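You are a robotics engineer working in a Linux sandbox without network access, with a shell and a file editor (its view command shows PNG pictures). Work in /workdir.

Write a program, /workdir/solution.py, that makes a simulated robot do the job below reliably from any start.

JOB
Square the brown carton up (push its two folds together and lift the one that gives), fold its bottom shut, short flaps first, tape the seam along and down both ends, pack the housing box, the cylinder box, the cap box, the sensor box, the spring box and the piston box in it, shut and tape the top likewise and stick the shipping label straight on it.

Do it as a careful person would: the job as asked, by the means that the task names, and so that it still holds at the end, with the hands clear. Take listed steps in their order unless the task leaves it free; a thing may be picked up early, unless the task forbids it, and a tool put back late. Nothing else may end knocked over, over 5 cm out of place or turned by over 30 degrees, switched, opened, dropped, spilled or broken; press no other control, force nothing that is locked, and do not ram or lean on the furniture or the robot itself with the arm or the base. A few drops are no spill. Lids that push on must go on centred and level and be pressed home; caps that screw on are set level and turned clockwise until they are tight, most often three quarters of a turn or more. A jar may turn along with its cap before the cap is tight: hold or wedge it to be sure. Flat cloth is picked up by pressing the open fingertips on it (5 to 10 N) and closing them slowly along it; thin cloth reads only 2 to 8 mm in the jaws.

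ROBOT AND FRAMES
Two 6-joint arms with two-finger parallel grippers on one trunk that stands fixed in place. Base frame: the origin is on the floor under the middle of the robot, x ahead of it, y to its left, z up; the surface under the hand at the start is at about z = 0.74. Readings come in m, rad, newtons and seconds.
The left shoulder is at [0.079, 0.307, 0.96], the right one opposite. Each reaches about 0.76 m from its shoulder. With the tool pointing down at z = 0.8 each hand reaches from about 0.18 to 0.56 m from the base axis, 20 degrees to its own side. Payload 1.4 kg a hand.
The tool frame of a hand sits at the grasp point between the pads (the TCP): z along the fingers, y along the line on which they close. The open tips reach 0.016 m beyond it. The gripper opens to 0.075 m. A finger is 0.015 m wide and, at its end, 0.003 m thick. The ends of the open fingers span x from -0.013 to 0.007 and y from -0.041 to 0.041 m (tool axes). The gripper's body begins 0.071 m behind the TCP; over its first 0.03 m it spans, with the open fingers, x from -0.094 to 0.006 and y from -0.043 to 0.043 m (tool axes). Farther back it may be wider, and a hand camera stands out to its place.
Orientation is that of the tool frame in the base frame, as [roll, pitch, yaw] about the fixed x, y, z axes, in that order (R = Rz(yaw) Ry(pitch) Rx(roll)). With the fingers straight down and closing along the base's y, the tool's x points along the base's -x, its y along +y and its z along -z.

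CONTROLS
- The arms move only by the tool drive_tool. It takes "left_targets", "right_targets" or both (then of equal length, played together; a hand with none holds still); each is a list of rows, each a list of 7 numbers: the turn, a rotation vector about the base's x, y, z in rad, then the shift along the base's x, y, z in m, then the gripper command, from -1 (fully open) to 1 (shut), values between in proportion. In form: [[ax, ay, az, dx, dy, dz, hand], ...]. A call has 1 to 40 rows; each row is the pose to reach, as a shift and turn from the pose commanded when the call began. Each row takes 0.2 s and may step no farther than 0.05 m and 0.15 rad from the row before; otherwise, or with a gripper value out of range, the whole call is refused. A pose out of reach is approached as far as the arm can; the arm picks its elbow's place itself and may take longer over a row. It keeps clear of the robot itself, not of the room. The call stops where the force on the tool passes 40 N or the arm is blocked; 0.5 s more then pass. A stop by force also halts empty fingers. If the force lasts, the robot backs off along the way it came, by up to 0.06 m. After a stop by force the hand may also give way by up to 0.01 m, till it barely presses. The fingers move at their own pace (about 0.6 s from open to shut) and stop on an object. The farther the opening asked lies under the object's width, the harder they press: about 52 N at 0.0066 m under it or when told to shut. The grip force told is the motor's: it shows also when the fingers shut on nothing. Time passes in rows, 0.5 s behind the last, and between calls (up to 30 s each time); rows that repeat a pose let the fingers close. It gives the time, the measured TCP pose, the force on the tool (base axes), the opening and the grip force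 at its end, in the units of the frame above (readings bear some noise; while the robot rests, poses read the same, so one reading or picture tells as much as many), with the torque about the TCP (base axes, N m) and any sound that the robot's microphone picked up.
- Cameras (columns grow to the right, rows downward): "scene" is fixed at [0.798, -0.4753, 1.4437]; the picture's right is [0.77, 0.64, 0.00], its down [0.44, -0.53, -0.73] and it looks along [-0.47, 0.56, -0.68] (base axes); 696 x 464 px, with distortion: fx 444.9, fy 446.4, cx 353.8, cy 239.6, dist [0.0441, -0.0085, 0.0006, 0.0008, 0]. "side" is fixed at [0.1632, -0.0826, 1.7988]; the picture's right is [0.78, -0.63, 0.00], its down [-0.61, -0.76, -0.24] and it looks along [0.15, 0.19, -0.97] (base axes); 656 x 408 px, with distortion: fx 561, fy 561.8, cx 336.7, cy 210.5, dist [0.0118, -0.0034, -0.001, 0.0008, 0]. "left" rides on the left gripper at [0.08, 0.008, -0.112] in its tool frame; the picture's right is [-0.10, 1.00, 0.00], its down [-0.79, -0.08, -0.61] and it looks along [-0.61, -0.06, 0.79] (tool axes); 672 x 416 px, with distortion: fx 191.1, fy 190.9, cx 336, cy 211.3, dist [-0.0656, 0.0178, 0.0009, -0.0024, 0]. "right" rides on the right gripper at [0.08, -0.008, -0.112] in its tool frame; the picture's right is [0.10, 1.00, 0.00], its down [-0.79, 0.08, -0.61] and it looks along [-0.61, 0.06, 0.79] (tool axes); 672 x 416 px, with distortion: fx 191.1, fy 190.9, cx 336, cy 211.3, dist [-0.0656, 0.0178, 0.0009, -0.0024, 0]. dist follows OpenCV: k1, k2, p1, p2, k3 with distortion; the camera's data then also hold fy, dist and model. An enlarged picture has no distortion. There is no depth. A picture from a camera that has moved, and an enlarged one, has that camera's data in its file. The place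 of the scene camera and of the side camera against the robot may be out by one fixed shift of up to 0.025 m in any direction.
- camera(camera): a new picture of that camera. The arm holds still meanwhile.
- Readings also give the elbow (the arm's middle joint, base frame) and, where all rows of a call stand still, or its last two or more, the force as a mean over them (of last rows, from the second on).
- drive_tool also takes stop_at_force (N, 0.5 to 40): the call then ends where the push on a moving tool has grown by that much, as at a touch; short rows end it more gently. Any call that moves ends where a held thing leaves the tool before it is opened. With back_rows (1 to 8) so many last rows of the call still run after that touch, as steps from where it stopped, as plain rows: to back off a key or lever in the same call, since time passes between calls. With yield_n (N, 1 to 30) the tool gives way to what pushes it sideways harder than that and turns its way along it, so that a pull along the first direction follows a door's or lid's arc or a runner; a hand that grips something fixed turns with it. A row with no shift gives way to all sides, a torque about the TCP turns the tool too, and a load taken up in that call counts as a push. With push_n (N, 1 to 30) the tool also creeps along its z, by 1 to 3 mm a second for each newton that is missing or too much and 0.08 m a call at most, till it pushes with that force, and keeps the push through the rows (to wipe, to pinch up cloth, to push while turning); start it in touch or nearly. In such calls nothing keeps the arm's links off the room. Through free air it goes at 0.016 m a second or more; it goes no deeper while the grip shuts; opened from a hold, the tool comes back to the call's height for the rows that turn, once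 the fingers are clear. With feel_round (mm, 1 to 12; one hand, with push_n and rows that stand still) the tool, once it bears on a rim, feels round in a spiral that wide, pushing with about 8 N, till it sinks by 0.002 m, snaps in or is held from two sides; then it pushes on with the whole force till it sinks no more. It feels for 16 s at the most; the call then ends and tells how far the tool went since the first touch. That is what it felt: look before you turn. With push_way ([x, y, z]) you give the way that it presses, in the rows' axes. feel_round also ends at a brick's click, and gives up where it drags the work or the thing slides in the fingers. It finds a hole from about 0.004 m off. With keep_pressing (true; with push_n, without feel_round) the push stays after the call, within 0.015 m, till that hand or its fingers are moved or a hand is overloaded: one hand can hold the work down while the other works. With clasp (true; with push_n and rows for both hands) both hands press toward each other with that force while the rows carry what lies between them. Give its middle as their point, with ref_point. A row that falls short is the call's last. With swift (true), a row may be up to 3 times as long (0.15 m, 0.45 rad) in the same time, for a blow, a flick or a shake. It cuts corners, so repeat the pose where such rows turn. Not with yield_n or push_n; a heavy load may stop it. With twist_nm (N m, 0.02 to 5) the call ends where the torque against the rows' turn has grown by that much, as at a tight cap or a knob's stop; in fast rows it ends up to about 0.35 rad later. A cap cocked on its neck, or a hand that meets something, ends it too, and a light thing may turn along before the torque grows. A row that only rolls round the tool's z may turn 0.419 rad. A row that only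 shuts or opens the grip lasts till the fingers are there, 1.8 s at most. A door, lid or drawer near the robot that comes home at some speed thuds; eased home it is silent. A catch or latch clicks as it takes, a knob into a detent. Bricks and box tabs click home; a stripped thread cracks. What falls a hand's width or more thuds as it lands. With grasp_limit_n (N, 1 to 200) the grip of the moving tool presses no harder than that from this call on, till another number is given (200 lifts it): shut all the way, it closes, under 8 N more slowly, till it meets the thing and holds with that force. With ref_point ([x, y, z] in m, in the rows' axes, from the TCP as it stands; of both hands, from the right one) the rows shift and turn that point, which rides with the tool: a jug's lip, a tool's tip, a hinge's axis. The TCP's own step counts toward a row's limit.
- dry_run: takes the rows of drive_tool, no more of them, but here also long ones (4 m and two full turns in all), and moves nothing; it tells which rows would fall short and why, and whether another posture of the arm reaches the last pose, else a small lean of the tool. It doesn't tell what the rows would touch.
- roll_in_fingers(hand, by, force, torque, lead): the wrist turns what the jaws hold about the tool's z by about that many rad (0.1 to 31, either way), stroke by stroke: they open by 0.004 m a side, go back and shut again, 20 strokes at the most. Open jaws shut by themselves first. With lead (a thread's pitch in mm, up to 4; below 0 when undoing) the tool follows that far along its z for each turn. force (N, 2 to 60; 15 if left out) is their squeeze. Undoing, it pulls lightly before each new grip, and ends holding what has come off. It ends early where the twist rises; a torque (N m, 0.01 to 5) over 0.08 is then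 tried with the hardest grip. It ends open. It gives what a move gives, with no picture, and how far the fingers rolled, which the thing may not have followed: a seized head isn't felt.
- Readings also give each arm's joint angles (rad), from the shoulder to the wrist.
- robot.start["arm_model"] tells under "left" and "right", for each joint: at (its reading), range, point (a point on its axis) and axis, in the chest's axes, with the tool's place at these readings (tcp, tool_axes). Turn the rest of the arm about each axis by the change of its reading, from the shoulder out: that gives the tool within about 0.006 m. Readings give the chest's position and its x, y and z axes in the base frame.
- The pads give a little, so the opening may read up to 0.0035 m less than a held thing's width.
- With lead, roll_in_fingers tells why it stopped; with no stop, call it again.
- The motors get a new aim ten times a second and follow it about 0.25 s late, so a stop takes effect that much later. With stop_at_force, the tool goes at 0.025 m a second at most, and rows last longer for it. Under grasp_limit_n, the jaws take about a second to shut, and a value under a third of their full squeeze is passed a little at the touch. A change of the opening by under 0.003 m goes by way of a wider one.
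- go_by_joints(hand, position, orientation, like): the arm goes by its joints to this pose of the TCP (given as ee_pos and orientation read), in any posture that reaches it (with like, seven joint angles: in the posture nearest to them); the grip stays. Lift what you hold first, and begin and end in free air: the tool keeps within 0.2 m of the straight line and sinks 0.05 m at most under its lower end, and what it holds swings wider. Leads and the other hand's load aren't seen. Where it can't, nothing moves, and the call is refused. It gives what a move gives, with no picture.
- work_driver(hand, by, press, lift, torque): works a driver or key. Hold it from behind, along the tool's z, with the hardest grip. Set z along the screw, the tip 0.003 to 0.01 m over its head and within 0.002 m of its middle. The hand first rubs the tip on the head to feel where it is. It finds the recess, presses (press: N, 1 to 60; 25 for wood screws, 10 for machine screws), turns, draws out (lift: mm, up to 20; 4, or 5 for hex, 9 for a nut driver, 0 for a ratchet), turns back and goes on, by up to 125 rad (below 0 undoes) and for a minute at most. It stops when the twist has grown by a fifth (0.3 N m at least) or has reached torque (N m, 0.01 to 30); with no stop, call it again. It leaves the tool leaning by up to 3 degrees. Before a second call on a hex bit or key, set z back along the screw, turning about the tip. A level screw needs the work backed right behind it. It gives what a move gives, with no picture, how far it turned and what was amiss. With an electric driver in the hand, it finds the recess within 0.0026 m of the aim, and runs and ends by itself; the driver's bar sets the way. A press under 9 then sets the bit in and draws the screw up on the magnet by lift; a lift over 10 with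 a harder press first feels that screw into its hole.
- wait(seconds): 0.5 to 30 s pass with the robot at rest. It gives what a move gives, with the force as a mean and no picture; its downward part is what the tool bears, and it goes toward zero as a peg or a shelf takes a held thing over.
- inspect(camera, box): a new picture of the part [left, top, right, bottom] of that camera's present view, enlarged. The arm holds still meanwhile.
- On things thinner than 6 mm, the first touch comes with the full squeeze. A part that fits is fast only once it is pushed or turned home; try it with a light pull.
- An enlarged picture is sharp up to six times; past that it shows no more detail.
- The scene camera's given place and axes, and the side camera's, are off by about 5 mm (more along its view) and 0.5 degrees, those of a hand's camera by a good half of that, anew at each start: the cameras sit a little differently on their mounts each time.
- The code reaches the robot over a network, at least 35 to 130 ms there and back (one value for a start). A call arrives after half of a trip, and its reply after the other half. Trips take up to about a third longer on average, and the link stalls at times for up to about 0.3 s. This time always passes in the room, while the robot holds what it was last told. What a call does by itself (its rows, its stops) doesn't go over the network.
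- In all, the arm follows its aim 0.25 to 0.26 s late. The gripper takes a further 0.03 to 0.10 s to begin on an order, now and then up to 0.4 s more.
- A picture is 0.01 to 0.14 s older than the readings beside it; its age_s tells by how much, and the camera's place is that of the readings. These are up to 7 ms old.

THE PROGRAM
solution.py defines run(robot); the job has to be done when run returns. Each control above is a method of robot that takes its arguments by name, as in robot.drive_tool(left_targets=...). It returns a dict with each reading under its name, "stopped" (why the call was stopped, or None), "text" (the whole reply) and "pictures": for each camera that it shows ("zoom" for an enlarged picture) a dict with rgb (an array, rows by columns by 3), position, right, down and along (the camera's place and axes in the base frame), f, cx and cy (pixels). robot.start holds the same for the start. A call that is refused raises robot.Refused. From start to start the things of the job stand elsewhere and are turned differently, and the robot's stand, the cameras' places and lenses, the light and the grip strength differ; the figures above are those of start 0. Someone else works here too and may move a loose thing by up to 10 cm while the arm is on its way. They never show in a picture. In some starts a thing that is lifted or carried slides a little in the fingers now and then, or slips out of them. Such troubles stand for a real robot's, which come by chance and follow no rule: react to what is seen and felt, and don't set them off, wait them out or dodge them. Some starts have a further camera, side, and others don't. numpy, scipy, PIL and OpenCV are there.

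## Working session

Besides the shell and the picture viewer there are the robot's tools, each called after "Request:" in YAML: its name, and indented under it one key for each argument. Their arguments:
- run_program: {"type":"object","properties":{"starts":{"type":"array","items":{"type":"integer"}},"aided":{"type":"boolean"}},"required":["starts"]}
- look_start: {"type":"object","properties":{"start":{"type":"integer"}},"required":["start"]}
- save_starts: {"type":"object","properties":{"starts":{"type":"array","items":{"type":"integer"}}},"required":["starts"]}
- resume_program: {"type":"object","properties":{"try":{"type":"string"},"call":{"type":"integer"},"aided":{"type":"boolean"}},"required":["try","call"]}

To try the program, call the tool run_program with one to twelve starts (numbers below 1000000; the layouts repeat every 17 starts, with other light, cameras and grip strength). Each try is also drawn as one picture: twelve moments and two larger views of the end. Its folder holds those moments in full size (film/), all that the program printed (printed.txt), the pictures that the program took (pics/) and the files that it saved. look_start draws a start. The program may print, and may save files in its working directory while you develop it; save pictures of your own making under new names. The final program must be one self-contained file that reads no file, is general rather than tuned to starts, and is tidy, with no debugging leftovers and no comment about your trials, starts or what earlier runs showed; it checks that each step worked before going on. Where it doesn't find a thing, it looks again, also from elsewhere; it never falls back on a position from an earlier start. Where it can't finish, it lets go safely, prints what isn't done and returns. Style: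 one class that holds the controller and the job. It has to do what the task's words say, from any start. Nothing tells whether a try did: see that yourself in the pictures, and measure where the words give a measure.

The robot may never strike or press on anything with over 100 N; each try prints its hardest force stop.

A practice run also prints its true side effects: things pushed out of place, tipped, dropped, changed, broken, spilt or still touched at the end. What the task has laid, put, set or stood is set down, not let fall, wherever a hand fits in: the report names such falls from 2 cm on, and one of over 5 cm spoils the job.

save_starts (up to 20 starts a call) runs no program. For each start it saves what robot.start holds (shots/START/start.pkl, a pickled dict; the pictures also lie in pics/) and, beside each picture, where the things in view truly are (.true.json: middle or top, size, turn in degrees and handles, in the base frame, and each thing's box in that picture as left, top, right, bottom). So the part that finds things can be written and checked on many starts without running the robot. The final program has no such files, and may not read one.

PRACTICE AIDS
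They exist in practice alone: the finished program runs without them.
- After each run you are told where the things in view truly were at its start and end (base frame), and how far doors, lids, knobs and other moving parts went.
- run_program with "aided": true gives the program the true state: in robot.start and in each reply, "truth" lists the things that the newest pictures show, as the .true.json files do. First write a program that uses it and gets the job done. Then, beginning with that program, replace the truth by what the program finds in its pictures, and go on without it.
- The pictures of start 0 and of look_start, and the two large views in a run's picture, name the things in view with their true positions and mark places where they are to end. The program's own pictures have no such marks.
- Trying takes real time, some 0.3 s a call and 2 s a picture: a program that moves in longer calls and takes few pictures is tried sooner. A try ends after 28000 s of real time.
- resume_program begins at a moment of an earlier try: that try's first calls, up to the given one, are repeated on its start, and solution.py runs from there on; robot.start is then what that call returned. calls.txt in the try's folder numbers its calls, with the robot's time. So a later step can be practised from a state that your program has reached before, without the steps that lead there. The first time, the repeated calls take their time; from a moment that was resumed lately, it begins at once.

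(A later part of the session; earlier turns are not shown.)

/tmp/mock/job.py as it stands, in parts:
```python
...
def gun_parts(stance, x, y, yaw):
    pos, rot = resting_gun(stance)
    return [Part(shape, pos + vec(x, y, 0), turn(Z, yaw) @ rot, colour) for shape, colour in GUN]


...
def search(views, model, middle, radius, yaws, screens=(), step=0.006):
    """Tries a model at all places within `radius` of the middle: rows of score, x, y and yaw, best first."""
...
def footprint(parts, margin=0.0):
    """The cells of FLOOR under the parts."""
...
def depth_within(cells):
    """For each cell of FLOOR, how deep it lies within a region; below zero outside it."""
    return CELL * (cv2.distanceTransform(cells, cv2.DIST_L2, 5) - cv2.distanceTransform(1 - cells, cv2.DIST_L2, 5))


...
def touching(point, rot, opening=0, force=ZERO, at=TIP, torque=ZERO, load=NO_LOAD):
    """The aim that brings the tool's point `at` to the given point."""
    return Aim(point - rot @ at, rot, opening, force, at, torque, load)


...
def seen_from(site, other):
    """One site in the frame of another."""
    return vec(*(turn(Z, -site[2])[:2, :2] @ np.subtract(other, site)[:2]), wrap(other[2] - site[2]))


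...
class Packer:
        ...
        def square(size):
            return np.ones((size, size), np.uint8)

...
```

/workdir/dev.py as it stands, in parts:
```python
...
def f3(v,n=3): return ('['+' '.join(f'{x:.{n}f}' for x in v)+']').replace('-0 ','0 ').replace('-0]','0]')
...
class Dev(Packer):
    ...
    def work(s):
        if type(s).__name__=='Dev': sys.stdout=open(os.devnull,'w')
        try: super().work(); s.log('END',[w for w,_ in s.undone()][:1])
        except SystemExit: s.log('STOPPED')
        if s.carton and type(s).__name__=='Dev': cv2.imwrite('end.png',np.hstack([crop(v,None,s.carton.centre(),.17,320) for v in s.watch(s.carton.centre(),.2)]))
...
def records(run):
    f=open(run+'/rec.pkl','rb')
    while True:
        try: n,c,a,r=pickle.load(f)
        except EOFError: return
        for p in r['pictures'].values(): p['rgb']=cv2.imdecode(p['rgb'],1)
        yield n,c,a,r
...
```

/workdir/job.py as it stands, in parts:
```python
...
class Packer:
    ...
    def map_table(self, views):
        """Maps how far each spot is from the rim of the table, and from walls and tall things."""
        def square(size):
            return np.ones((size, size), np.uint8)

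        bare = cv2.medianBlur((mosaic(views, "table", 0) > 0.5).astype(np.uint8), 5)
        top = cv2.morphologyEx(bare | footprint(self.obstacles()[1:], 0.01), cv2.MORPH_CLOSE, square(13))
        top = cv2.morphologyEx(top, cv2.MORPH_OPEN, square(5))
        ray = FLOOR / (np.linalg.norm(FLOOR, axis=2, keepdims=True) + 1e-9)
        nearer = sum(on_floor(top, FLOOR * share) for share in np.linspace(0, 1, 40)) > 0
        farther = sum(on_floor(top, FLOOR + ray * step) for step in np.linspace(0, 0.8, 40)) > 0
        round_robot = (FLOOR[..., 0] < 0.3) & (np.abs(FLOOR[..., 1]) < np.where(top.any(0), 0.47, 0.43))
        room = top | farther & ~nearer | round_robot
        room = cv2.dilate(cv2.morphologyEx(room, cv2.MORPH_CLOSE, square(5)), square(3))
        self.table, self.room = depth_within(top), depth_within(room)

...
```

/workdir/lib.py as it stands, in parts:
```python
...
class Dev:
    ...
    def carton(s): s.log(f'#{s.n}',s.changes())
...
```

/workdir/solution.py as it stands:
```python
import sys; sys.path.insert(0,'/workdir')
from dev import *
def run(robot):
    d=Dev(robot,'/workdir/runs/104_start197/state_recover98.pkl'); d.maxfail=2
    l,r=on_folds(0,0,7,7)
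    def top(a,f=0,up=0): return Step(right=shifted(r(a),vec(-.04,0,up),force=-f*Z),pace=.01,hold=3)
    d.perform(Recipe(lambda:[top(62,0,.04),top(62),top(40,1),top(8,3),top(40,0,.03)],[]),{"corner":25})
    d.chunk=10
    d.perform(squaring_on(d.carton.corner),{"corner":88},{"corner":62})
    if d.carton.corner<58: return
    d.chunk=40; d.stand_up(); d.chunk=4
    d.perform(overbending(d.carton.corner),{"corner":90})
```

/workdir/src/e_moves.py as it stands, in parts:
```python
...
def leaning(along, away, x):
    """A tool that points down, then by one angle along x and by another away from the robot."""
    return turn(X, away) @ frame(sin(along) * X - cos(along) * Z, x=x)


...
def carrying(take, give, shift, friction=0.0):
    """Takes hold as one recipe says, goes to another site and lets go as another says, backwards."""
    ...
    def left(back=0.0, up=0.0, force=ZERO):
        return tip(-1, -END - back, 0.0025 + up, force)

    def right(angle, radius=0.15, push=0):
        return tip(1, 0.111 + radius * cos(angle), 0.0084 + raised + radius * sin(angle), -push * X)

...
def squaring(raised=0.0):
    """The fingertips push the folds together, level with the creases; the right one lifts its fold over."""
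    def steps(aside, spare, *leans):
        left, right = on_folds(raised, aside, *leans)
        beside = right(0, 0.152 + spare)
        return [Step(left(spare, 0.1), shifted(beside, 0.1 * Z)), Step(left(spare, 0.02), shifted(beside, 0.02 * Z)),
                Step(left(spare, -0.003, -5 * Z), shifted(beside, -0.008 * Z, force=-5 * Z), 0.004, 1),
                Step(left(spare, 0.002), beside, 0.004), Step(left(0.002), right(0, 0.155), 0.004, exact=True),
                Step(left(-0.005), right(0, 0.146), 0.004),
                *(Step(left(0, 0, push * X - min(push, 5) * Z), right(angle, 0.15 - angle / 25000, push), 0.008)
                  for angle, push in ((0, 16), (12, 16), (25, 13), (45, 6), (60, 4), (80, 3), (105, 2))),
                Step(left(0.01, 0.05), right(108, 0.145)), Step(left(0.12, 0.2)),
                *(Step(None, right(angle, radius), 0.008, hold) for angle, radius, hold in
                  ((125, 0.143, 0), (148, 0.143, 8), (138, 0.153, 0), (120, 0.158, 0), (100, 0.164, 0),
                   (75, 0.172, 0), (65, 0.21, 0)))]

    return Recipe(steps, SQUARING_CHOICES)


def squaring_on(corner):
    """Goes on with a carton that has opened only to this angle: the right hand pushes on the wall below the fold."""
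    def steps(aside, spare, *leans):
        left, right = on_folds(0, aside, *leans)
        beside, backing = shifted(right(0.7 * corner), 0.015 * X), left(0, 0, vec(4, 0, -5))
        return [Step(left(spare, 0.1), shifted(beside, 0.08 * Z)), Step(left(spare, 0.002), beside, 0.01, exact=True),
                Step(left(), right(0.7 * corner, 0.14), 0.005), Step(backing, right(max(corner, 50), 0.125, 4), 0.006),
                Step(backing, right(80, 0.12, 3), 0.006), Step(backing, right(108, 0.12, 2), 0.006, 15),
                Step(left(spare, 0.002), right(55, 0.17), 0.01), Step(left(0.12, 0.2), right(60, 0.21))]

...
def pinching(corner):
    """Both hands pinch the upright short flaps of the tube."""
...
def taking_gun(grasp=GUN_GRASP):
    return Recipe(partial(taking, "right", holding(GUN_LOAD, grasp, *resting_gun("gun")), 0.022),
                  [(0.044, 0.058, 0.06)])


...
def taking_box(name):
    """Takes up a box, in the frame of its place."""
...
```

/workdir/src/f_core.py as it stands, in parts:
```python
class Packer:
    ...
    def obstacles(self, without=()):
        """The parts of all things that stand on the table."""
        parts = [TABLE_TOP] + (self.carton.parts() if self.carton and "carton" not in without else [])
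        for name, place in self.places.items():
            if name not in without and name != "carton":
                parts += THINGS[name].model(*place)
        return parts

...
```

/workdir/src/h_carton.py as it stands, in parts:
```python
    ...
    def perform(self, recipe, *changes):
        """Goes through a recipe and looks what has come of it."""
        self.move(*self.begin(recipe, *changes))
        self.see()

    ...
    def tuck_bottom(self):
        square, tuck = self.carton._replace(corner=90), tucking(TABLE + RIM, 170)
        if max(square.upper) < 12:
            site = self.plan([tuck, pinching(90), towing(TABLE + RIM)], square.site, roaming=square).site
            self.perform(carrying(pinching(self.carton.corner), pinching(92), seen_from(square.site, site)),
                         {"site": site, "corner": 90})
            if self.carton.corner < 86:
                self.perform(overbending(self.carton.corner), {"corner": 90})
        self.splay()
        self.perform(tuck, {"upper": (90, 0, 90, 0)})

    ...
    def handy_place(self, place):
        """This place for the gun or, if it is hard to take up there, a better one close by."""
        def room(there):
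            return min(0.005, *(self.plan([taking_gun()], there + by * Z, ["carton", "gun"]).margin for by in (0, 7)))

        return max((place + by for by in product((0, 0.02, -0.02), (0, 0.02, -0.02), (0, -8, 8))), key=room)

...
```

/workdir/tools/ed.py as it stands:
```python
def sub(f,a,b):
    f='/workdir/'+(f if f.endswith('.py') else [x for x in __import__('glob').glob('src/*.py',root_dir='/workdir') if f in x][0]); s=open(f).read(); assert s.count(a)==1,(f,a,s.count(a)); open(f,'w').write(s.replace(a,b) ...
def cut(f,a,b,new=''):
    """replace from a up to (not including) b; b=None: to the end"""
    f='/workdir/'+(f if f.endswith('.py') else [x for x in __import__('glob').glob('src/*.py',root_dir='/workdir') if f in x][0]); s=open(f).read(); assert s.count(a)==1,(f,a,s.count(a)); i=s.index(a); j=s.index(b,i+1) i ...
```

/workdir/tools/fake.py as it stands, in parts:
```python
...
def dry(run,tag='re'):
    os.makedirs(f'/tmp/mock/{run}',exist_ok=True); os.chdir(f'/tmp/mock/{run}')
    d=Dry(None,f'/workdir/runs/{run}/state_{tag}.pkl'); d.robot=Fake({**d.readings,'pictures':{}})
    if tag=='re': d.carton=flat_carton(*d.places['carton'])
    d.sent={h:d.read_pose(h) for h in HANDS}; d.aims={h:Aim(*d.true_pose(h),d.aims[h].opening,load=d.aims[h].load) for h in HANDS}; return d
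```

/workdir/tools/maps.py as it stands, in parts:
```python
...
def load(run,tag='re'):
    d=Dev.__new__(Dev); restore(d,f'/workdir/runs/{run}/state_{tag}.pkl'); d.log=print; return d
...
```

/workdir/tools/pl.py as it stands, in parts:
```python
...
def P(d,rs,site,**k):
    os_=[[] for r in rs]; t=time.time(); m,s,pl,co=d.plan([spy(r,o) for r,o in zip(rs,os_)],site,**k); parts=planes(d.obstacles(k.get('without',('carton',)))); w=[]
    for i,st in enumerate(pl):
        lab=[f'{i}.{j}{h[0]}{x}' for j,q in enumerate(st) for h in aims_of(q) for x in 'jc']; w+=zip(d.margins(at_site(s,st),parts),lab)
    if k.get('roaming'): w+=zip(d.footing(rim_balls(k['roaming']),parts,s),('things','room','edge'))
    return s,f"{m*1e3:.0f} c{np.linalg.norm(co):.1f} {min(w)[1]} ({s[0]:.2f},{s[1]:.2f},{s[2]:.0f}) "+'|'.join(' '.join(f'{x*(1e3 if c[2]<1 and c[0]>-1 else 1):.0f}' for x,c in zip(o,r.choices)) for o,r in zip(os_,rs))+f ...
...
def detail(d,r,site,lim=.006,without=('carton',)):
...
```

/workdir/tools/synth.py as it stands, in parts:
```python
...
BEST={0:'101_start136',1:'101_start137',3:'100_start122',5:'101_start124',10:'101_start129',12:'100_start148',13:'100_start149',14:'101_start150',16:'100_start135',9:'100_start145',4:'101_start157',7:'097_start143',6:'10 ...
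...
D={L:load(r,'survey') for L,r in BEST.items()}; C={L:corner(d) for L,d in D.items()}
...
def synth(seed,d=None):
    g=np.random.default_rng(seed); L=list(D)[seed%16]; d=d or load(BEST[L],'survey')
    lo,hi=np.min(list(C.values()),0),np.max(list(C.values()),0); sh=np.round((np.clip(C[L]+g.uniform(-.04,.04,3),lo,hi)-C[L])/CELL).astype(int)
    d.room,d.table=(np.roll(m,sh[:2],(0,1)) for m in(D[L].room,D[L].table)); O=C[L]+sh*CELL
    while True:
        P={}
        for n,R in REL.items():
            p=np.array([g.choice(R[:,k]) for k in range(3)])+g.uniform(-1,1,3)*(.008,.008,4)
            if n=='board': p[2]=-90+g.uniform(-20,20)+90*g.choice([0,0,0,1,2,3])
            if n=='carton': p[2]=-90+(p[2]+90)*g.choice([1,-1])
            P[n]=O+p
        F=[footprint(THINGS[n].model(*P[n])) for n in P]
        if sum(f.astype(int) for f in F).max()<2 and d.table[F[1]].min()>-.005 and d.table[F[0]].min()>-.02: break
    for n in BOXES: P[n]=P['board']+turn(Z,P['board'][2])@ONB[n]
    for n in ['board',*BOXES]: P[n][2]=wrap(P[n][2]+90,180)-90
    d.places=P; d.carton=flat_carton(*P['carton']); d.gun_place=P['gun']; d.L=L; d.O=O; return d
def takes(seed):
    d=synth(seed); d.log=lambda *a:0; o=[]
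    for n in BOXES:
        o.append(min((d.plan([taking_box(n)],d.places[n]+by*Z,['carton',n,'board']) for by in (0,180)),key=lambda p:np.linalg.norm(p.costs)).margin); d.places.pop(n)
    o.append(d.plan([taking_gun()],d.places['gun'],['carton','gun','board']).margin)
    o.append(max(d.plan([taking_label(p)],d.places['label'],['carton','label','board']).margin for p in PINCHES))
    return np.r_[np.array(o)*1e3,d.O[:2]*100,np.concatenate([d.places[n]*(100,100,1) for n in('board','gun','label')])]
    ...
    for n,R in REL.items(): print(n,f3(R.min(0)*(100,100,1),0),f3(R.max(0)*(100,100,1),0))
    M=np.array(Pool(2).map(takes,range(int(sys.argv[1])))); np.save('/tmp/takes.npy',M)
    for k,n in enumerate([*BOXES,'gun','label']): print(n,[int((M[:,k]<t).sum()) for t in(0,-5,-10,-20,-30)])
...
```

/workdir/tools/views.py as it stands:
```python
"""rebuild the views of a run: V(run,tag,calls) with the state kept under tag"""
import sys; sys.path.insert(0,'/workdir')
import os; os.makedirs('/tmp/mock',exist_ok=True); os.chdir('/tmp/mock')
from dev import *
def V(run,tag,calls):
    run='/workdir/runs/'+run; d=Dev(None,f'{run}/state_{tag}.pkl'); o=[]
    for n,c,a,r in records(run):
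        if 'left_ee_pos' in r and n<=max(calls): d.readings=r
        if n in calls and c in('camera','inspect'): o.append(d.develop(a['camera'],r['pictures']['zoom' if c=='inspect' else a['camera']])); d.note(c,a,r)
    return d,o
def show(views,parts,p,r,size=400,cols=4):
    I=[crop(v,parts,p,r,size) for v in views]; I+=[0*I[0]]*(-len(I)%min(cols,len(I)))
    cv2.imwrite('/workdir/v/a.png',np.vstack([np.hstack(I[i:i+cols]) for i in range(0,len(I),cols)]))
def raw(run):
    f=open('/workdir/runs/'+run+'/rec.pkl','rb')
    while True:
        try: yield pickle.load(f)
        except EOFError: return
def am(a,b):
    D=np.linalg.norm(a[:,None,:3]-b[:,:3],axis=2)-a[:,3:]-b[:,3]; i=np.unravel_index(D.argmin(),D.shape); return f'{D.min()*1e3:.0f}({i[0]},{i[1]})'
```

Request:
resume_program:
  try: "104_start197"
  call: 98
  aided: true

```text
start 197: the program crashed; ended at 290 s after 0 calls; force stops 0; side effects: none; picture: runs/107_start197/film.png
truly, at the start (base frame, m): brown carton middle [0.342, 0.166, 0.742], turned -91.0 degrees; housing box middle [0.381, 0.54, 0.763], turned -89.0 degrees; brown carton inside top [0.303, 0.167, 0.818], turned -91.0 degrees; cylinder box middle [0.379, 0.41, 0.765], turned -94.0 degrees; cap box middle [0.301, 0.542, 0.766], turned -92.0 degrees; sensor box middle [0.299, 0.412, 0.761], turned -88.0 degrees; spring box middle [0.228, 0.543, 0.762], turned -87.0 degrees; piston box middle [0.226, 0.413, 0.763], turned -93.0 degrees; shipping label middle [0.48, -0.303, 0.815], turned -110.0 degrees; brown carton back bottom flap middle [0.255, 0.018, 0.751], turned to 0.0 degrees (shut 90.0, open 0.0); brown carton back wall middle [0.339, 0.016, 0.751], turned to 178.0 degrees (shut 90.0, open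 0.0); brown carton right bottom flap middle [0.258, -0.017, 0.744], turned to -0.0 degrees (shut 90.0, open 0.0); brown carton right wall middle [0.338, -0.019, 0.744], turned to 2.0 degrees (shut 90.0, open 0.0); order board middle [0.295, 0.474, 0.744], turned -91.0 degrees; brown carton back top flap middle [0.423, 0.014, 0.751], turned to 0.0 degrees (shut 90.0, open 0.0); brown carton front bottom flap middle [0.259, 0.168, 0.742], turned to 0.1 degrees (shut 90.0, open 0.0)
truly, at the end (base frame, m): brown carton middle [0.417, 0.159, 0.742], turned -75.0 degrees; housing box middle [0.381, 0.541, 0.763], turned -89.0 degrees; cylinder box middle [0.379, 0.411, 0.765], turned -94.0 degrees; cap box middle [0.301, 0.543, 0.766], turned -92.0 degrees; sensor box middle [0.299, 0.413, 0.761], turned -88.0 degrees; spring box middle [0.228, 0.544, 0.762], turned -87.0 degrees; piston box middle [0.226, 0.414, 0.763], turned -93.0 degrees; shipping label middle [0.48, -0.303, 0.815], turned -110.0 degrees; brown carton back wall middle [0.437, 0.085, 0.875], turned to 120.7 degrees (shut 90.0, open 0.0); brown carton back bottom flap middle [0.356, 0.064, 0.874], turned to 0.2 degrees (shut 90.0, open 0.0); order board middle [0.295, 0.475, 0.744], turned -91.0 degrees; brown carton back top flap middle [0.518, 0.107, 0.874], turned to 0.2 degrees (shut 90.0, open 0.0); brown carton left bottom flap middle [0.321, 0.209, 0.809], turned to 0.0 degrees (shut 90.0, open 0.0); brown carton left wall middle [0.398, 0.23, 0.809], turned to 59.3 degrees (shut 90.0, open 0.0); brown carton right wall middle [0.456, 0.014, 0.807], turned to 59.3 degrees (shut 90.0, open 0.0); brown carton right bottom flap middle [0.379, -0.006, 0.807], turned to 0.0 degrees (shut 90.0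, open 0.0)
truly, parts that move: brown carton back bottom flap turns from 90 (shut) to 0 (open) degrees: 0 at the start, 0 to 0.2 on the way, 0.2 at the end; brown carton back wall turns from 90 (shut) to 0 (open) degrees: 178 at the start, 120.7 to 178 on the way, 120.7 at the end; brown carton right bottom flap turns from 90 (shut) to 0 (open) degrees: -0 at the start, -0 to -0 on the way, 0 at the end; brown carton right wall turns from 90 (shut) to 0 (open) degrees: 2 at the start, 2 to 59.3 on the way, 59.3 at the end; brown carton back top flap turns from 90 (shut) to 0 (open) degrees: 0 at the start, 0 to 0.2 on the way, 0.2 at the end; brown carton front bottom flap turns from 90 (shut) to 0 (open) degrees: 0.1 at the start, 0.1 to 0.1 on the way, 0.1 at the end; brown carton left bottom flap turns from 90 (shut) to 0 (open) degrees: 0 at the start, 0 to 0 on the way, 0 at the end; brown carton left wall turns from 90 (shut) to 0 (open) degrees: 59.3 at the start, 59.3 to 59.3 on the way, 59.3 at the end
Traceback (most recent call last):
  File "solution.py", line 7, in run
    d.perform(Recipe(lambda:[top(62,0,.04),top(62),top(40,1),top(8,3),top(40,0,.03)],[]),{"corner":25})
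    ~~~~~~~~~^^^^^^^^^^^^^^^^^^^^^^^^^^^^^^^^^^^^^^^^^^^^^^^^^^^^^^^^^^^^^^^^^^^^^^^^^^^^^^^^^^^^^^^^^^
  File "/workdir/runs/107_start197/job.py", line 1964, in perform
    self.move(*self.begin(recipe, *changes))
               ~~~~~~~~~~^^^^^^^^^^^^^^^^^^
  File "/workdir/runs/107_start197/job.py", line 1952, in begin
    steps = self.steps_for(recipe, self.carton.site)
  File "/workdir/runs/107_start197/job.py", line 1944, in steps_for
    raise RuntimeError("there is no room to work")
RuntimeError: there is no room to work
```

```bash
cd /workdir; cut -c1-170 runs/107_start197/log.txt | awk '!/^   fit/ || !s[$3 $4 $6]++' | grep -v "L R $"
```

```text
   plan run.<lo m-68  0s
```

```bash
cd /workdir; sed -i 's/    def top(a,f=0,up=0).*/    def top(a,f=0,up=0): return Step(right=touching(vec(.06+.15*cos(a),-.02,TABLE+.008+.15*sin(a)+up),leaning(0,15,-Y),0,-f*Z),pace=.01,hold=3)/' solution.py; cd /tmp/w; python3 - <<'E'
import sys; sys.path.insert(0,'/workdir/tools')
from pl import *
d=load('104_start197','recover98')
def top(a,f=0,up=0): return Step(right=touching(vec(.06+.15*cos(a),-.02,TABLE+.008+.15*sin(a)+up),leaning(0,15,-Y),0,-f*Z),pace=.01,hold=3)
d.log=lambda *a:0
for r in (Recipe(lambda:[top(62,0,.04),top(62),top(40,1),top(8,3),top(40,0,.03)],[]),squaring_on(25),squaring_on(55)): print(P(d,[r],d.carton.site)[1]); detail(d,r,d.carton.site,0)
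E
```

```text
5 c1.0 0.0rj (0.42,0.16,-75)  0s
11 c0.6 0.2rc (0.42,0.16,-75) -10 11 6 28 1s
11 c0.6 0.0rc (0.42,0.16,-75) -11 11 6 28 0s
```

Request:
resume_program:
  try: "104_start197"
  call: 98
  aided: true

```text
start 197: the program ran to its end; ended at 370 s after 36 calls; force stops 0; side effects: none; picture: runs/108_start197/film.png
truly, at the start (base frame, m): brown carton middle [0.342, 0.166, 0.742], turned -91.0 degrees; housing box middle [0.381, 0.54, 0.763], turned -89.0 degrees; brown carton inside top [0.303, 0.167, 0.818], turned -91.0 degrees; cylinder box middle [0.379, 0.41, 0.765], turned -94.0 degrees; cap box middle [0.301, 0.542, 0.766], turned -92.0 degrees; sensor box middle [0.299, 0.412, 0.761], turned -88.0 degrees; spring box middle [0.228, 0.543, 0.762], turned -87.0 degrees; piston box middle [0.226, 0.413, 0.763], turned -93.0 degrees; shipping label middle [0.48, -0.303, 0.815], turned -110.0 degrees; brown carton back bottom flap middle [0.255, 0.018, 0.751], turned to 0.0 degrees (shut 90.0, open 0.0); brown carton back wall middle [0.339, 0.016, 0.751], turned to 178.0 degrees (shut 90.0, open 0.0); brown carton right bottom flap middle [0.258, -0.017, 0.744], turned to -0.0 degrees (shut 90.0, open 0.0); brown carton right wall middle [0.338, -0.019, 0.744], turned to 2.0 degrees (shut 90.0, open 0.0); order board middle [0.295, 0.474, 0.744], turned -91.0 degrees; brown carton back top flap middle [0.423, 0.014, 0.751], turned to 0.0 degrees (shut 90.0, open 0.0); brown carton front bottom flap middle [0.259, 0.168, 0.742], turned to 0.1 degrees (shut 90.0, open 0.0)
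truly, at the end (base frame, m): brown carton middle [0.425, 0.162, 0.742], turned -78.0 degrees; housing box middle [0.381, 0.541, 0.763], turned -89.0 degrees; brown carton inside top [0.386, 0.154, 0.818], turned -78.0 degrees; cylinder box middle [0.379, 0.411, 0.765], turned -94.0 degrees; cap box middle [0.301, 0.543, 0.766], turned -92.0 degrees; sensor box middle [0.299, 0.413, 0.761], turned -88.0 degrees; spring box middle [0.228, 0.544, 0.762], turned -87.0 degrees; piston box middle [0.226, 0.414, 0.763], turned -93.0 degrees; shipping label middle [0.48, -0.303, 0.815], turned -110.0 degrees; brown carton back wall middle [0.444, 0.072, 0.863], turned to 128.3 degrees (shut 90.0, open 0.0); brown carton back bottom flap middle [0.362, 0.054, 0.863], turned to -0.2 degrees (shut 90.0, open 0.0); brown carton left wall middle [0.411, 0.226, 0.804], turned to 51.7 degrees (shut 90.0, open 0.0); brown carton left bottom flap middle [0.333, 0.21, 0.804], turned to -0.4 degrees (shut 90.0, open 0.0); brown carton back top flap middle [0.526, 0.089, 0.864], turned to -1.2 degrees (shut 90.0, open 0.0); brown carton right wall middle [0.458, 0.008, 0.801], turned to 51.7 degrees (shut 90.0, open 0.0); brown carton right bottom flap middle [0.379, -0.008, 0.802], turned to 0.7 degrees (shut 90.0, open 0.0)
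truly, parts that move: brown carton back bottom flap turns from 90 (shut) to 0 (open) degrees: 0 at the start, -0.2 to 0.2 on the way, -0.2 at the end; brown carton back wall turns from 90 (shut) to 0 (open) degrees: 178 at the start, 72.8 to 178 on the way, 128.3 at the end; brown carton right bottom flap turns from 90 (shut) to 0 (open) degrees: -0 at the start, -0 to 0.7 on the way, 0.7 at the end; brown carton right wall turns from 90 (shut) to 0 (open) degrees: 2 at the start, 2 to 107.2 on the way, 51.7 at the end; brown carton back top flap turns from 90 (shut) to 0 (open) degrees: 0 at the start, -1.3 to 0.2 on the way, -1.2 at the end; brown carton front bottom flap turns from 90 (shut) to 0 (open) degrees: 0.1 at the start, 0 to 0.9 on the way, 0.9 at the end; brown carton left bottom flap turns from 90 (shut) to 0 (open) degrees: 0 at the start, -0.4 to 0 on the way, -0.4 at the end; brown carton left wall turns from 90 (shut) to 0 (open) degrees: 59.3 at the start, 20.8 to 107.3 on the way, 51.7 at the end
```

```bash
cd /workdir; cut -c1-170 runs/108_start197/log.txt | awk '!/^   fit/ || !s[$3 $4 $6]++' | grep -v "L R $"
```

```text
   plan run.<lo m5  0s
   fit3 0.76 [417 154 -75] c62 [1 4 2 -3] err[1 -2 2 0]
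#104 perform Re[-3 -1 -5] carton[422 159 742 -79 0]
#105 perform R 
#106 approac L lw=21
   fit4 0.79 [421 158 -79] c22 [1 2 2 -3] err[1 0 2 0]
   fit4 0.82 [421 157 -79] c22 [3 4 2 -3] err[0 -1 2 0]
#120 perform L 
#121 perform L R carton[422 163 742 -79 0] lw=30
#122 perform LF[-1 4 6] Re[-5 13 7] lw=54
#123 perform LF[-1 4 6] Re[-4 10 6]F[-6 -4 0] lw=77
#124 perform LF[-1 4 5] Re[7 -5 0]F[-2 -6 0] carton[427 159 743 -77 1] lw=102
#125 perform LF[-2 4 5] Re[9 -8 0]F[-1 -4 1] carton[429 153 744 -77 1] lw=107
#126 perform LF[0 3 4] Re[-3 3 -2] carton[426 163 743 -78 0] lw=92
#127 perform L R lw=52
#128 perform Le[-2 2 -4]F[-6 -5 -2] R 
   fit4 0.83 [424 160 -78] c54 [2 2 1 -3] err[1 -1 2 0]
```

```bash
cd /workdir; cat > /tmp/e.py <<'E'
import sys; sys.path.insert(0,'/workdir/tools')
from ed import *
cut('e_moves','''                Step(backing, right(80, 0.12, 3), 0.006)''','''

    return Recipe(steps, SQUARING''','''                *(Step(backing, right(angle, radius, push), 0.006, hold) for angle, radius, push, hold in
                  ((80, 0.12, 3, 0), (112, 0.12, 3, 15), (85, 0.13, 0, 0), (50, 0.15, 0, 0))),
                Step(left(spare, 0.002), pace=0.01), Step(left(0.12, 0.2), right(60, 0.21))]''')
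E
python3 /tmp/e.py
```

```text
(no output)
```

Request:
resume_program:
  try: "104_start197"
  call: 98
  aided: true

```text
start 197: the program ran to its end; ended at 500 s after 81 calls; force stops 0; side effects: none; picture: runs/109_start197/film.png
truly, at the start (base frame, m): brown carton middle [0.342, 0.166, 0.742], turned -91.0 degrees; housing box middle [0.381, 0.54, 0.763], turned -89.0 degrees; brown carton inside top [0.303, 0.167, 0.818], turned -91.0 degrees; cylinder box middle [0.379, 0.41, 0.765], turned -94.0 degrees; cap box middle [0.301, 0.542, 0.766], turned -92.0 degrees; sensor box middle [0.299, 0.412, 0.761], turned -88.0 degrees; spring box middle [0.228, 0.543, 0.762], turned -87.0 degrees; piston box middle [0.226, 0.413, 0.763], turned -93.0 degrees; shipping label middle [0.48, -0.303, 0.815], turned -110.0 degrees; brown carton back bottom flap middle [0.255, 0.018, 0.751], turned to 0.0 degrees (shut 90.0, open 0.0); brown carton back wall middle [0.339, 0.016, 0.751], turned to 178.0 degrees (shut 90.0, open 0.0); brown carton right bottom flap middle [0.258, -0.017, 0.744], turned to -0.0 degrees (shut 90.0, open 0.0); brown carton right wall middle [0.338, -0.019, 0.744], turned to 2.0 degrees (shut 90.0, open 0.0); order board middle [0.295, 0.474, 0.744], turned -91.0 degrees; brown carton back top flap middle [0.423, 0.014, 0.751], turned to 0.0 degrees (shut 90.0, open 0.0); brown carton front bottom flap middle [0.259, 0.168, 0.742], turned to 0.1 degrees (shut 90.0, open 0.0)
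truly, at the end (base frame, m): brown carton middle [0.359, 0.104, 0.861], turned -76.0 degrees; housing box middle [0.381, 0.541, 0.763], turned -89.0 degrees; brown carton inside top [0.434, 0.122, 0.901], turned -76.0 degrees; cylinder box middle [0.379, 0.411, 0.765], turned -94.0 degrees; cap box middle [0.301, 0.543, 0.766], turned -92.0 degrees; sensor box middle [0.299, 0.413, 0.761], turned -88.0 degrees; spring box middle [0.228, 0.544, 0.762], turned -87.0 degrees; piston box middle [0.226, 0.414, 0.763], turned -93.0 degrees; shipping label middle [0.48, -0.303, 0.815], turned -110.0 degrees; brown carton left bottom flap middle [0.408, 0.229, 0.941], turned to 0.1 degrees (shut 90.0, open 0.0); brown carton right bottom flap middle [0.46, 0.012, 0.941], turned to -0.5 degrees (shut 90.0, open 0.0); brown carton left wall middle [0.408, 0.229, 0.861], turned to 89.1 degrees (shut 90.0, open 0.0); brown carton right wall middle [0.46, 0.012, 0.861], turned to 89.1 degrees (shut 90.0, open 0.0); brown carton left top flap middle [0.408, 0.229, 0.782], turned to 0.0 degrees (shut 90.0, open 0.0); brown carton front bottom flap middle [0.36, 0.104, 0.945], turned to 0.9 degrees (shut 90.0, open 0.0); brown carton back bottom flap middle [0.508, 0.137, 0.945], turned to 1.4 degrees (shut 90.0, open 0.0)
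truly, parts that move: brown carton back bottom flap turns from 90 (shut) to 0 (open) degrees: 0 at the start, -1.1 to 1.4 on the way, 1.4 at the end; brown carton back wall turns from 90 (shut) to 0 (open) degrees: 178 at the start, 50.7 to 178 on the way, 90.9 at the end; brown carton right bottom flap turns from 90 (shut) to 0 (open) degrees: -0 at the start, -0.7 to 0.6 on the way, -0.5 at the end; brown carton right wall turns from 90 (shut) to 0 (open) degrees: 2 at the start, 2 to 129.3 on the way, 89.1 at the end; brown carton back top flap turns from 90 (shut) to 0 (open) degrees: 0 at the start, -1.3 to 0.2 on the way, -1.2 at the end; brown carton front bottom flap turns from 90 (shut) to 0 (open) degrees: 0.1 at the start, 0 to 0.9 on the way, 0.9 at the end; brown carton left bottom flap turns from 90 (shut) to 0 (open) degrees: 0 at the start, -0.6 to 0.2 on the way, 0.1 at the end; brown carton left wall turns from 90 (shut) to 0 (open) degrees: 59.3 at the start, 20.6 to 129.3 on the way, 89.1 at the end
```

```bash
cd /workdir; cut -c1-170 runs/109_start197/log.txt | awk '!/^   fit/ || !s[$3 $4 $6]++' | grep -v "L R $" | tail -n +10
```

```text
#123 perform LF[0 6 7] Re[-5 10 7] lw=78
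#124 perform LF[0 5 5] R lw=99
#125 perform LF[0 6 4] Re[7 -8 -3]F[-1 -6 0] carton[428 139 748 -77 3] lw=118
#126 perform LF[0 6 5] Re[0 -5 -5]F[-5 -6 -1] 
#127 perform LF[0 5 6] R carton[419 161 742 -79 0] lw=86
#128 perform LF[0 4 4] RF[7 3 0] lw=63
#130 perform L RF[8 3 0] 
   fit4 0.54 [418 159 -79] c68 [0 5 1 -4] err[-1 4 3 0]
   fit4 0.73 [419 157 -79] c65 [1 2 -1 -4] err[0 -1 1 0]
   plan tucking pinchin danglin m8 [428 93 -77] 5s
   fit3 0.82 [418 160 -79] c63 [-1 0 -2 -1] err[0 -1 0 0]
#144 perform L 
#145 perform L 
#146 perform Le[-2 0 -3] op2.4 carton[436 163 796 -78 27]
#147 perform Le[1 -1 4] op2.4 carton[365 137 867 -79 60] lw=68
#148 perform LF[-12 3 -6] carton[357 136 861 -78 90]
   fit4 0.63 [430 122 -78] c67 [0 0 0 2] err[-1 0 0 0]
   fit4 0.77 [433 120 -78] c67 [0 2 -1 0] err[3 -3 0 0]
#162 perform L RF[6 6 4] 
#163 perform L op2.7 R op2.9 
#164 perform L op2.7 R op2.9 
#165 perform L op2.7 Re[0 0 -4]F[6 8 0] op2.9 carton[356 110 864 -78 90] lw=85
#166 perform L op2.7 Re[-1 0 -3] op2.9 carton[365 78 864 -79 90] lw=111
#167 perform L op2.7 R op2.9 carton[383 58 865 -78 90] lw=129
#168 perform L op2.7 R op2.9 
#169 perform L op2.7 R op2.9 
#170 perform L op2.7 Re[-1 -1 -3]F[-5 -5 -4] op2.9 carton[365 78 863 -78 90] lw=110
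#171 perform L op2.7 Re[0 3 -1]F[5 5 2] op2.9 carton[357 104 862 -77 90] lw=90
#173 perform LF[-4 1 -3] RF[-5 -4 -3] 
   fit4 0.64 [433 121 -77] c90 [-1 1 1 1] err[1 0 0 0]
```

```bash
cd /workdir; cat > /tmp/e.py <<'E'
import sys; sys.path.insert(0,'/workdir/tools')
from ed import *
sub('h_carton','''            self.perform(carrying(pinching(self.carton.corner), pinching(92), seen_from(square.site, site)),
                         {"site": site, "corner": 90})
            if self.carton.corner < 86:
''','''            self.perform(carrying(pinching(corner), pinching(92), seen_from(square.site, site)),
                         {"site": site, "corner": 90})
            if corner < 76 or self.carton.corner < 86:
''')
sub('h_carton','square, tuck = self.carton._replace(corner=90), ','corner, square, tuck = self.carton.corner, self.carton._replace(corner=90), ')
E
python3 /tmp/e.py; cat src/*.py > solution.py; cd /tmp/w; cat > /tmp/s.py <<'E'
import sys; sys.path.insert(0,'/workdir/tools')
from synth import *
M=np.load('/tmp/takes.npy')
print({L:(f3(C[L][:2]*100,0),f3(D[L].places['gun']*(100,100,1),0),f3(D[L].places['label']*(100,100,1),0),f3(D[L].places['board']*(100,100,1),0)) for L in D}.__repr__().replace("'","").replace(', [','['))
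for i in np.flatnonzero(M[:,6]<-12)[:14]:
    d=synth(i); d.log=lambda *a:0; print('--',i,d.L,f3(d.places['gun']*(100,100,1),0),f3(d.places['label']*(100,100,1),0),round(M[i,6]),end=' ')
    import io,contextlib; b=io.StringIO()
    with contextlib.redirect_stdout(b): detail(d,taking_gun(),d.places['gun'],-.008,['carton','gun','board'])
    print(' | '.join(b.getvalue().split('\n')[:2]))
for k in(0,1):
  for i in np.flatnonzero(M[:,k]<-10)[:7]:
    d=synth(i); d.log=lambda *a:0; n=list(BOXES)[k]
    if k: d.places.pop('housing')
    print('--',i,n,f3(d.places[n]*(100,100,1),0),round(M[i,k]),end=' ')
    for by in(0,180):
        b=io.StringIO()
        with contextlib.redirect_stdout(b): detail(d,taking_box(n),d.places[n]+by*Z,-.008,['carton',n,'board'])
        print(' | '.join(b.getvalue().split('\n')[:2]),end=' || ')
    print()
E
python3 /tmp/s.py
```

```text
{0: ([14 58][24 -43 -89][44 -29 -30][32 40 -88]), 1: ([29 48][39 -50 -82][59 -37 15][46 35 -7]), 3: ([28 58][39 -42 -96][60 -29 18][44 39 -86]), 5: ([29 53][43 -46 -80][59 -41 -17][46 34 -105]), 10: ([14 62][31 -34 -74][48 -30 -19][29 48 -91]), 12: ([23 62][41 -36 -92][56 -29 -3][41 46 -175]), 13: ([23 58][40 -36 -93][55 -28 16][40 37 -76]), 14: ([30 53][44 -42 -97][65 -41 -1][45 32 -85]), 16: ([13 59][27 -40 -100][44 -27 -20][28 44 -85]), 9: ([24 53][34 -42 -81][53 -42 31][41 31 -74]), 4: ([19 48][37 -48 -89][50 -46 -16][36 28 -94]), 7: ([27 43][46 -55 -105][63 -50 19][43 18 -83]), 6: ([24 43][38 -52 -109][56 -45 -8][42 28 -91]), 15: ([30 44][42 -52 -87][59 -47 -32][44 21 -88]), 8: ([24 49][40 -53 -97][58 -39 -13][41 25 -11]), 11: ([28 48][40 -50 -90][58 -42 0][44 29 -70])}
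-- 8 16 [23 -36 -106] [45 -29 18] -27 3 r beam-load:-27 | 4 r beam-load:-27
-- 28 6 [41 -54 -94] [61 -47 -15] -56 3 r room:-56 | 4 r room:-56
-- 32 0 [24 -40 -80] [43 -31 -1] -29 0 r beam-f:-13 beam-tf:-25 | 1 r beam-f:-13 beam-tf:-29
-- 33 1 [40 -53 -90] [61 -45 19] -18 3 r room:-18 | 4 r room:-18
-- 36 10 [27 -38 -76] [47 -31 -12] -12 0 r beam-tf:-10 | 1 r beam-tf:-12
-- 44 6 [32 -54 -93] [51 -47 -20] -20 3 r room:-20 | 4 r room:-20
-- 60 6 [40 -53 -83] [52 -48 11] -17 3 r room:-17 | 4 r room:-17
-- 75 7 [45 -55 -90] [56 -44 -19] -28 3 r room:-28 | 4 r room:-28
-- 76 6 [39 -51 -76] [58 -49 15] -47 3 r room:-47 | 4 r room:-47
-- 79 11 [47 -57 -96] [60 -46 -16] -21 3 r room:-21 | 4 r room:-21
-- 107 7 [45 -56 -86] [60 -44 -7] -26 3 r room:-26 | 4 r room:-26
-- 108 6 [37 -55 -96] [57 -42 28] -31 3 r room:-31 | 4 r room:-31
-- 122 4 [38 -58 -95] [53 -49 13] -19 3 r room:-19 | 4 r room:-19
-- 124 6 [38 -56 -99] [63 -47 -36] -53 3 r room:-53 | 4 r room:-53
-- 21 housing [36 56 -8] -19 0 l room:-19 | 1 l room:-19 || 0 l j:-36 | 1 l j:-36 || 
-- 32 housing [24 45 -176] -14 0 l j:-31 | 1 l j:-31 room:-8 || 0 l room:-13 | 1 l room:-14 beam-tc:-14 || 
-- 100 housing [26 48 -176] -10 0 l j:-29 | 1 l j:-29 || 0 l room:-10 | 1 l room:-10 beam-tc:-10 || 
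-- 116 housing [21 44 -164] -43 0 l j:-40 | 1 l j:-40 beam-tf:-13 || 0 l beam-tf:-19 | 1 l beam-c:-28 beam-tf:-20 beam-tc:-43 || 
-- 152 housing [20 48 -164] -42 0 l j:-44 room:-21 beam-tf:-15 | 1 l j:-44 room:-21 beam-tf:-31 || 0 l room:-28 | 1 l room:-28 beam-c:-37 beam-tf:-19 beam-tc:-42 || 
-- 0 cylinder [24 34 -22] -22 1 l beam-c:-11 beam-tc:-34 | 2 l beam-c:-11 beam-tc:-34 || 0 l j:-22 | 1 l j:-21 || 
-- 72 cylinder [25 32 -6] -34 1 l beam-c:-23 beam-tc:-34 | 2 l beam-c:-23 beam-tc:-34 || 0 l j:-53 | 1 l j:-53 || 
-- 80 cylinder [28 28 -178] -15 0 l j:-65 | 1 l j:-65 || 1 l beam-tc:-15 | 2 l beam-tc:-15 || 
-- 84 cylinder [24 40 -11] -16 1 l beam-c:-9 beam-tc:-21 | 2 l beam-c:-9 beam-tc:-21 || 0 l j:-16 | 1 l j:-16 || 
-- 136 cylinder [20 31 -18] -48 0 l beam-f:-10 beam-tf:-12 | 1 l beam-f:-11 beam-c:-25 beam-tf:-17 beam-tc:-48 || 0 l j:-31 | 1 l j:-31 beam-f:-10 beam-tf:-27 || 
```

```bash
cd /workdir; cat tools/maps.py | head -30; ls runs/101_start121 | head -20; cd /tmp/w; python3 - <<'E'
import sys; sys.path.insert(0,'/workdir/tools')
from views import *
for n,c,a,r in records('/workdir/runs/101_start121'):
    P=r['pictures']; a=P['scene']['rgb']; b=P['side']['rgb']; h=min(len(a),len(b))
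    cv2.imwrite('/workdir/v/a.png',np.hstack([a[:h],b[:h]])[...,::-1])
    for t in r['truth']:
        if 'flap' not in t['name'] and 'hose' not in t['name']: print(t['name'],t.get('centre'),t.get('yaw'))
    break
E
```

```text
import sys; sys.path.insert(0,'/workdir')
from dev import *
def load(run,tag='re'):
    d=Dev.__new__(Dev); restore(d,f'/workdir/runs/{run}/state_{tag}.pkl'); d.log=print; return d
RUNS={**{s:f'048_start{s}' for s in(0,1,3,4,5,6,7,9,12,13,14,16)},2:'047_start2',10:'047_start10',15:'047_start15',8:'047_start161'}
K=3
def px(p): return tuple(np.round([(.75-p[1])*100*K,(.85-p[0])*100*K]).astype(int).tolist())
def draw(d):
    g=np.stack(np.meshgrid(.85-np.arange(95*K)/100/K,.75-np.arange(155*K)/100/K,indexing='ij'),-1)
    im=np.zeros(g.shape[:2]+(3,),np.uint8); im[on_floor(d.room,g)>.005]=90; im[on_floor(d.table,g)>.005]=(120,190,120)
    for n,p in d.places.items(): poly(im,THINGS[n].model(*p),(0,0,200) if n!='carton' else (0,100,160))
    poly(im,[BEAM],(255,255,255))
    for h in HANDS: cv2.circle(im,px(SHOULDER[h]),int(47*K),(255,0,0))
    return im
def poly(im,parts,col):
    for part in parts: cv2.polylines(im,[cv2.convexHull(np.array([px(q) for q in part.shape.starts@part.rot.T+part.pos]))],True,col)
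def sheet(ims,cols=4,out='/workdir/v/a.png'):
    ims=list(ims)+[0*ims[0]]*(-len(ims)%cols); cv2.imwrite(out,np.vstack([np.hstack(ims[i:i+cols]) for i in range(0,len(ims),cols)]))
if __name__=='__main__':
    ims=[]
    for s in sorted(RUNS):
        try: im=draw(load(RUNS[s]))
        except Exception as e: print(s,repr(e)); continue
        cv2.putText(im,str(s),(5,20),0,.7,(255,255,255),2); ims.append(im)
    sheet(ims)
calls.txt
end.png
film
film.png
fit105_8.jpg
fit121_10.jpg
fit121_11.jpg
fit121_9.jpg
fit127_12.jpg
fit146_13.jpg
fit146_14.jpg
fit146_15.jpg
fit158_16.jpg
fit171_17.jpg
fit58_1.jpg
fit67_2.jpg
fit67_3.jpg
fit81_4.jpg
fit88_5.jpg
fit99_6.jpg
brown carton [0.302, -0.127, 0.742] -128.0
housing box [0.389, 0.109, 0.763] 47.0
brown carton inside None -128.0
cylinder box [0.481, 0.201, 0.765] 42.0
cap box [0.445, 0.053, 0.766] 44.0
sensor box [0.537, 0.144, 0.761] 48.0
spring box [0.496, 0.001, 0.762] 49.0
piston box [0.589, 0.092, 0.763] 43.0
shipping label [0.139, -0.533, 0.815] -150.0
brown carton left wall [0.323, -0.1, 0.748] None
brown carton back wall [0.21, -0.246, 0.751] None
```

View /workdir/v/a.png

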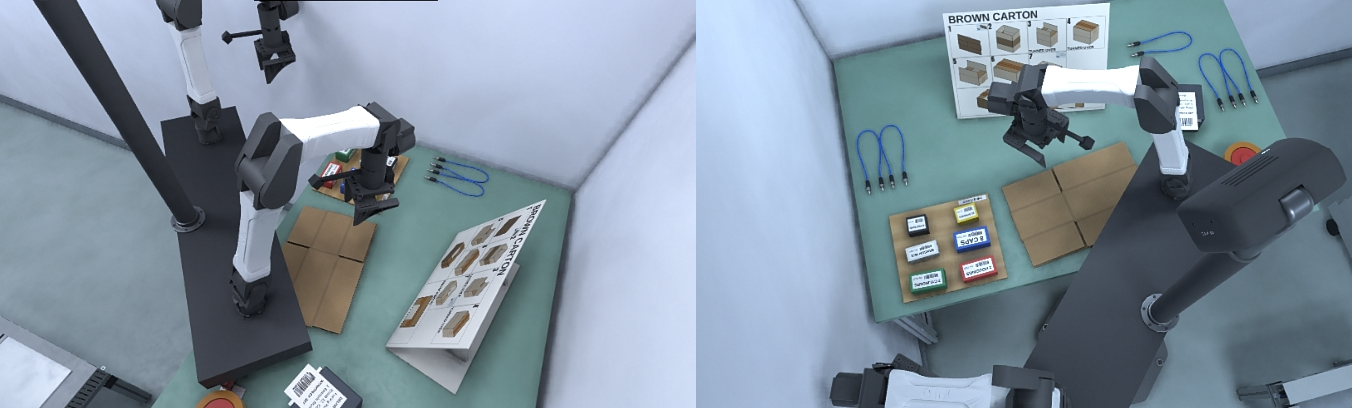

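```bash
cd /workdir; cat tools/fake.py; cat /tmp/t2.py
```

```text
"""kinematic stand-in robot, for catching errors offline"""
import sys; sys.path.insert(0,'/workdir')
from dev import *
class Fake:
    Refused=ValueError
    def __init__(s,start): s.start=start; s.st={**start,'text':'','stopped':None}; s.rows=0
    def drive_tool(s,**k):
        s.st=dict(s.st)
        for h in HANDS:
            if h+'_targets' in k:
                T=np.array(k[h+'_targets']); T0=np.r_[[np.zeros(7)],T]
                assert len(T)<=40 and np.linalg.norm(np.diff(T0[:,3:6],axis=0),axis=1).max()<=.05 and max(np.linalg.norm(to_rotvec(from_rotvec(a[:3])@from_rotvec(b[:3]).T)) for a,b in zip(T0,T0[1:]))<=.15 and abs(T[:,6]).max()<=1
                r=T[-1]; s.st[h+'_ee_pos']=s.st[h+'_ee_pos']+r[3:6]; s.st[h+'_orientation']=Rotation.from_matrix(from_rotvec(r[:3])@Rotation.from_euler('xyz',s.st[h+'_orientation']).as_matrix()).as_euler('xyz'); s.st[h+'_opening']=(1-r[6])*WIDE/2
        s.st['time_s']+=.2*len(T)+.6; return s.st
    def camera(s,**k): return s.st
    wait=go_by_joints=camera
class Dry(Dev):
    """no vision: everything is as expected"""
    def look(s,c): return None
    def move(s,*st): super().move(*(x._replace(grips=None,exact=False,short=None) for x in st))
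    def watch(s,*a): return []
    def fit_carton(s,views,c,w): return c,.9
    def true_grasp(s,h,p,g): return g
    def keep(s,t): pass
    def merit(s,v,c,sh): return sh
    spans=0
    def span(s): s.spans+=1; return .37-.015*(1-s.spans%2)
    def note(s,*a): return ''
    def update(s,*a,**k): return True
    def tape_profile(s,v): return np.ones(3)
    def refind(s,v,m,g,*a): return g,.9
import dev
dev.fit=lambda v,m,g,*a,**k:(np.array(g),0,.9)
def dry(run,tag='re'):
    os.makedirs(f'/tmp/mock/{run}',exist_ok=True); os.chdir(f'/tmp/mock/{run}')
    d=Dry(None,f'/workdir/runs/{run}/state_{tag}.pkl'); d.robot=Fake({**d.readings,'pictures':{}})
    if tag=='re': d.carton=flat_carton(*d.places['carton'])
    d.sent={h:d.read_pose(h) for h in HANDS}; d.aims={h:Aim(*d.true_pose(h),d.aims[h].opening,load=d.aims[h].load) for h in HANDS}; return d
import sys; sys.path.insert(0,'/workdir/tools')
from pl import *
from fake import dry
import cProfile,pstats
d=dry(sys.argv[1],sys.argv[2]); d.keep=lambda t:d.log(t,f'{time.process_time():.0f}'); d.stop=(sys.argv[3:] or [None])[0]
d.miss=lambda *a:np.zeros(3); d.work()
print(' | '.join(l.strip()[:400] for l in open('log.txt') if not l.startswith(('#','==='))))
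```

```bash
cd /workdir; cat > /tmp/e.py <<'E'
import sys; sys.path.insert(0,'/workdir/tools')
from ed import *
sub('g_survey','''        room = top | farther & ~nearer | round_robot
''','''        round_gun = footprint(self.obstacles(set(THINGS) - {"gun"})[1:], 0.04)
        room = top | farther & ~nearer | round_robot | round_gun
''')
sub('tools/synth.py',"    d.places=P;","    d.room=np.maximum(d.room,depth_within(np.uint8((d.room>0)|footprint(gun_parts('gun',*P['gun']),.05))))\n    d.places=P;")
E
python3 /tmp/e.py; cat > tools/drys.py <<'E'
"""whole dry runs on synthetic layouts: drys.py from to"""
import sys; sys.path.insert(0,'/workdir/tools')
from synth import *
from fake import dry
def one(seed):
    t=time.process_time(); d=synth(seed,dry(BEST[list(D)[seed%16]],'survey')); L=[]
    d.log=lambda *a:L.append(' '.join(map(str,a)).strip()); d.miss=lambda *a:np.zeros(3); d.maxfail=3; d.stop=None
    d.look_round=lambda *a:[]; d.find=lambda *a:(None,0)
    import io,contextlib
    with contextlib.redirect_stdout(io.StringIO()):
        try: d.gun_place=d.handy_place(d.places['gun']); d.work()
        except Exception as e: L.append('FAIL crash '+repr(e)+traceback.format_exc()[-300:])
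    open(f'/tmp/w/dry{seed}.txt','w').write('\n'.join(L))
    W=[re.sub(r'(stowing )+','stow ',l[5:]).rsplit(' ',1)[0].strip() for l in L if l.startswith('plan') and int(re.search(r' m(-?\d+)',l).group(1))<-9 and ('[' in l or len(l.split())==4 and 'taking' not in l and 'labell' not in l)]
    return f"{seed} L{d.L} {time.process_time()-t:.0f}s "+'; '.join(dict.fromkeys(W+[l[:90] for l in L if l.startswith(('FAIL','STOP'))]))
if __name__=='__main__':
    S=range(int(sys.argv[1]),int(sys.argv[2])) if len(sys.argv)==3 else [int(a) for a in sys.argv[1].split(',')]
    for o in Pool(2).imap_unordered(one,S): print(o,flush=True)
E
cd /tmp/w; rm -rf /tmp/src_dry; cp -r /workdir/src /tmp/src_dry; (SRCDIR=/tmp/src_dry nohup python3 /workdir/tools/drys.py 0 48 > /tmp/drys.txt 2>&1 &) ; sleep 420; cat /tmp/drys.txt
```

```text
0 L0 135s FAIL square_up RuntimeError('the carton did not open') square_up:2012
1 L1 139s FAIL square_up RuntimeError('the carton did not open') square_up:2012
2 L3 145s FAIL square_up RuntimeError('the carton did not open') square_up:2012
3 L5 164s FAIL square_up RuntimeError('the carton did not open') square_up:2012
```

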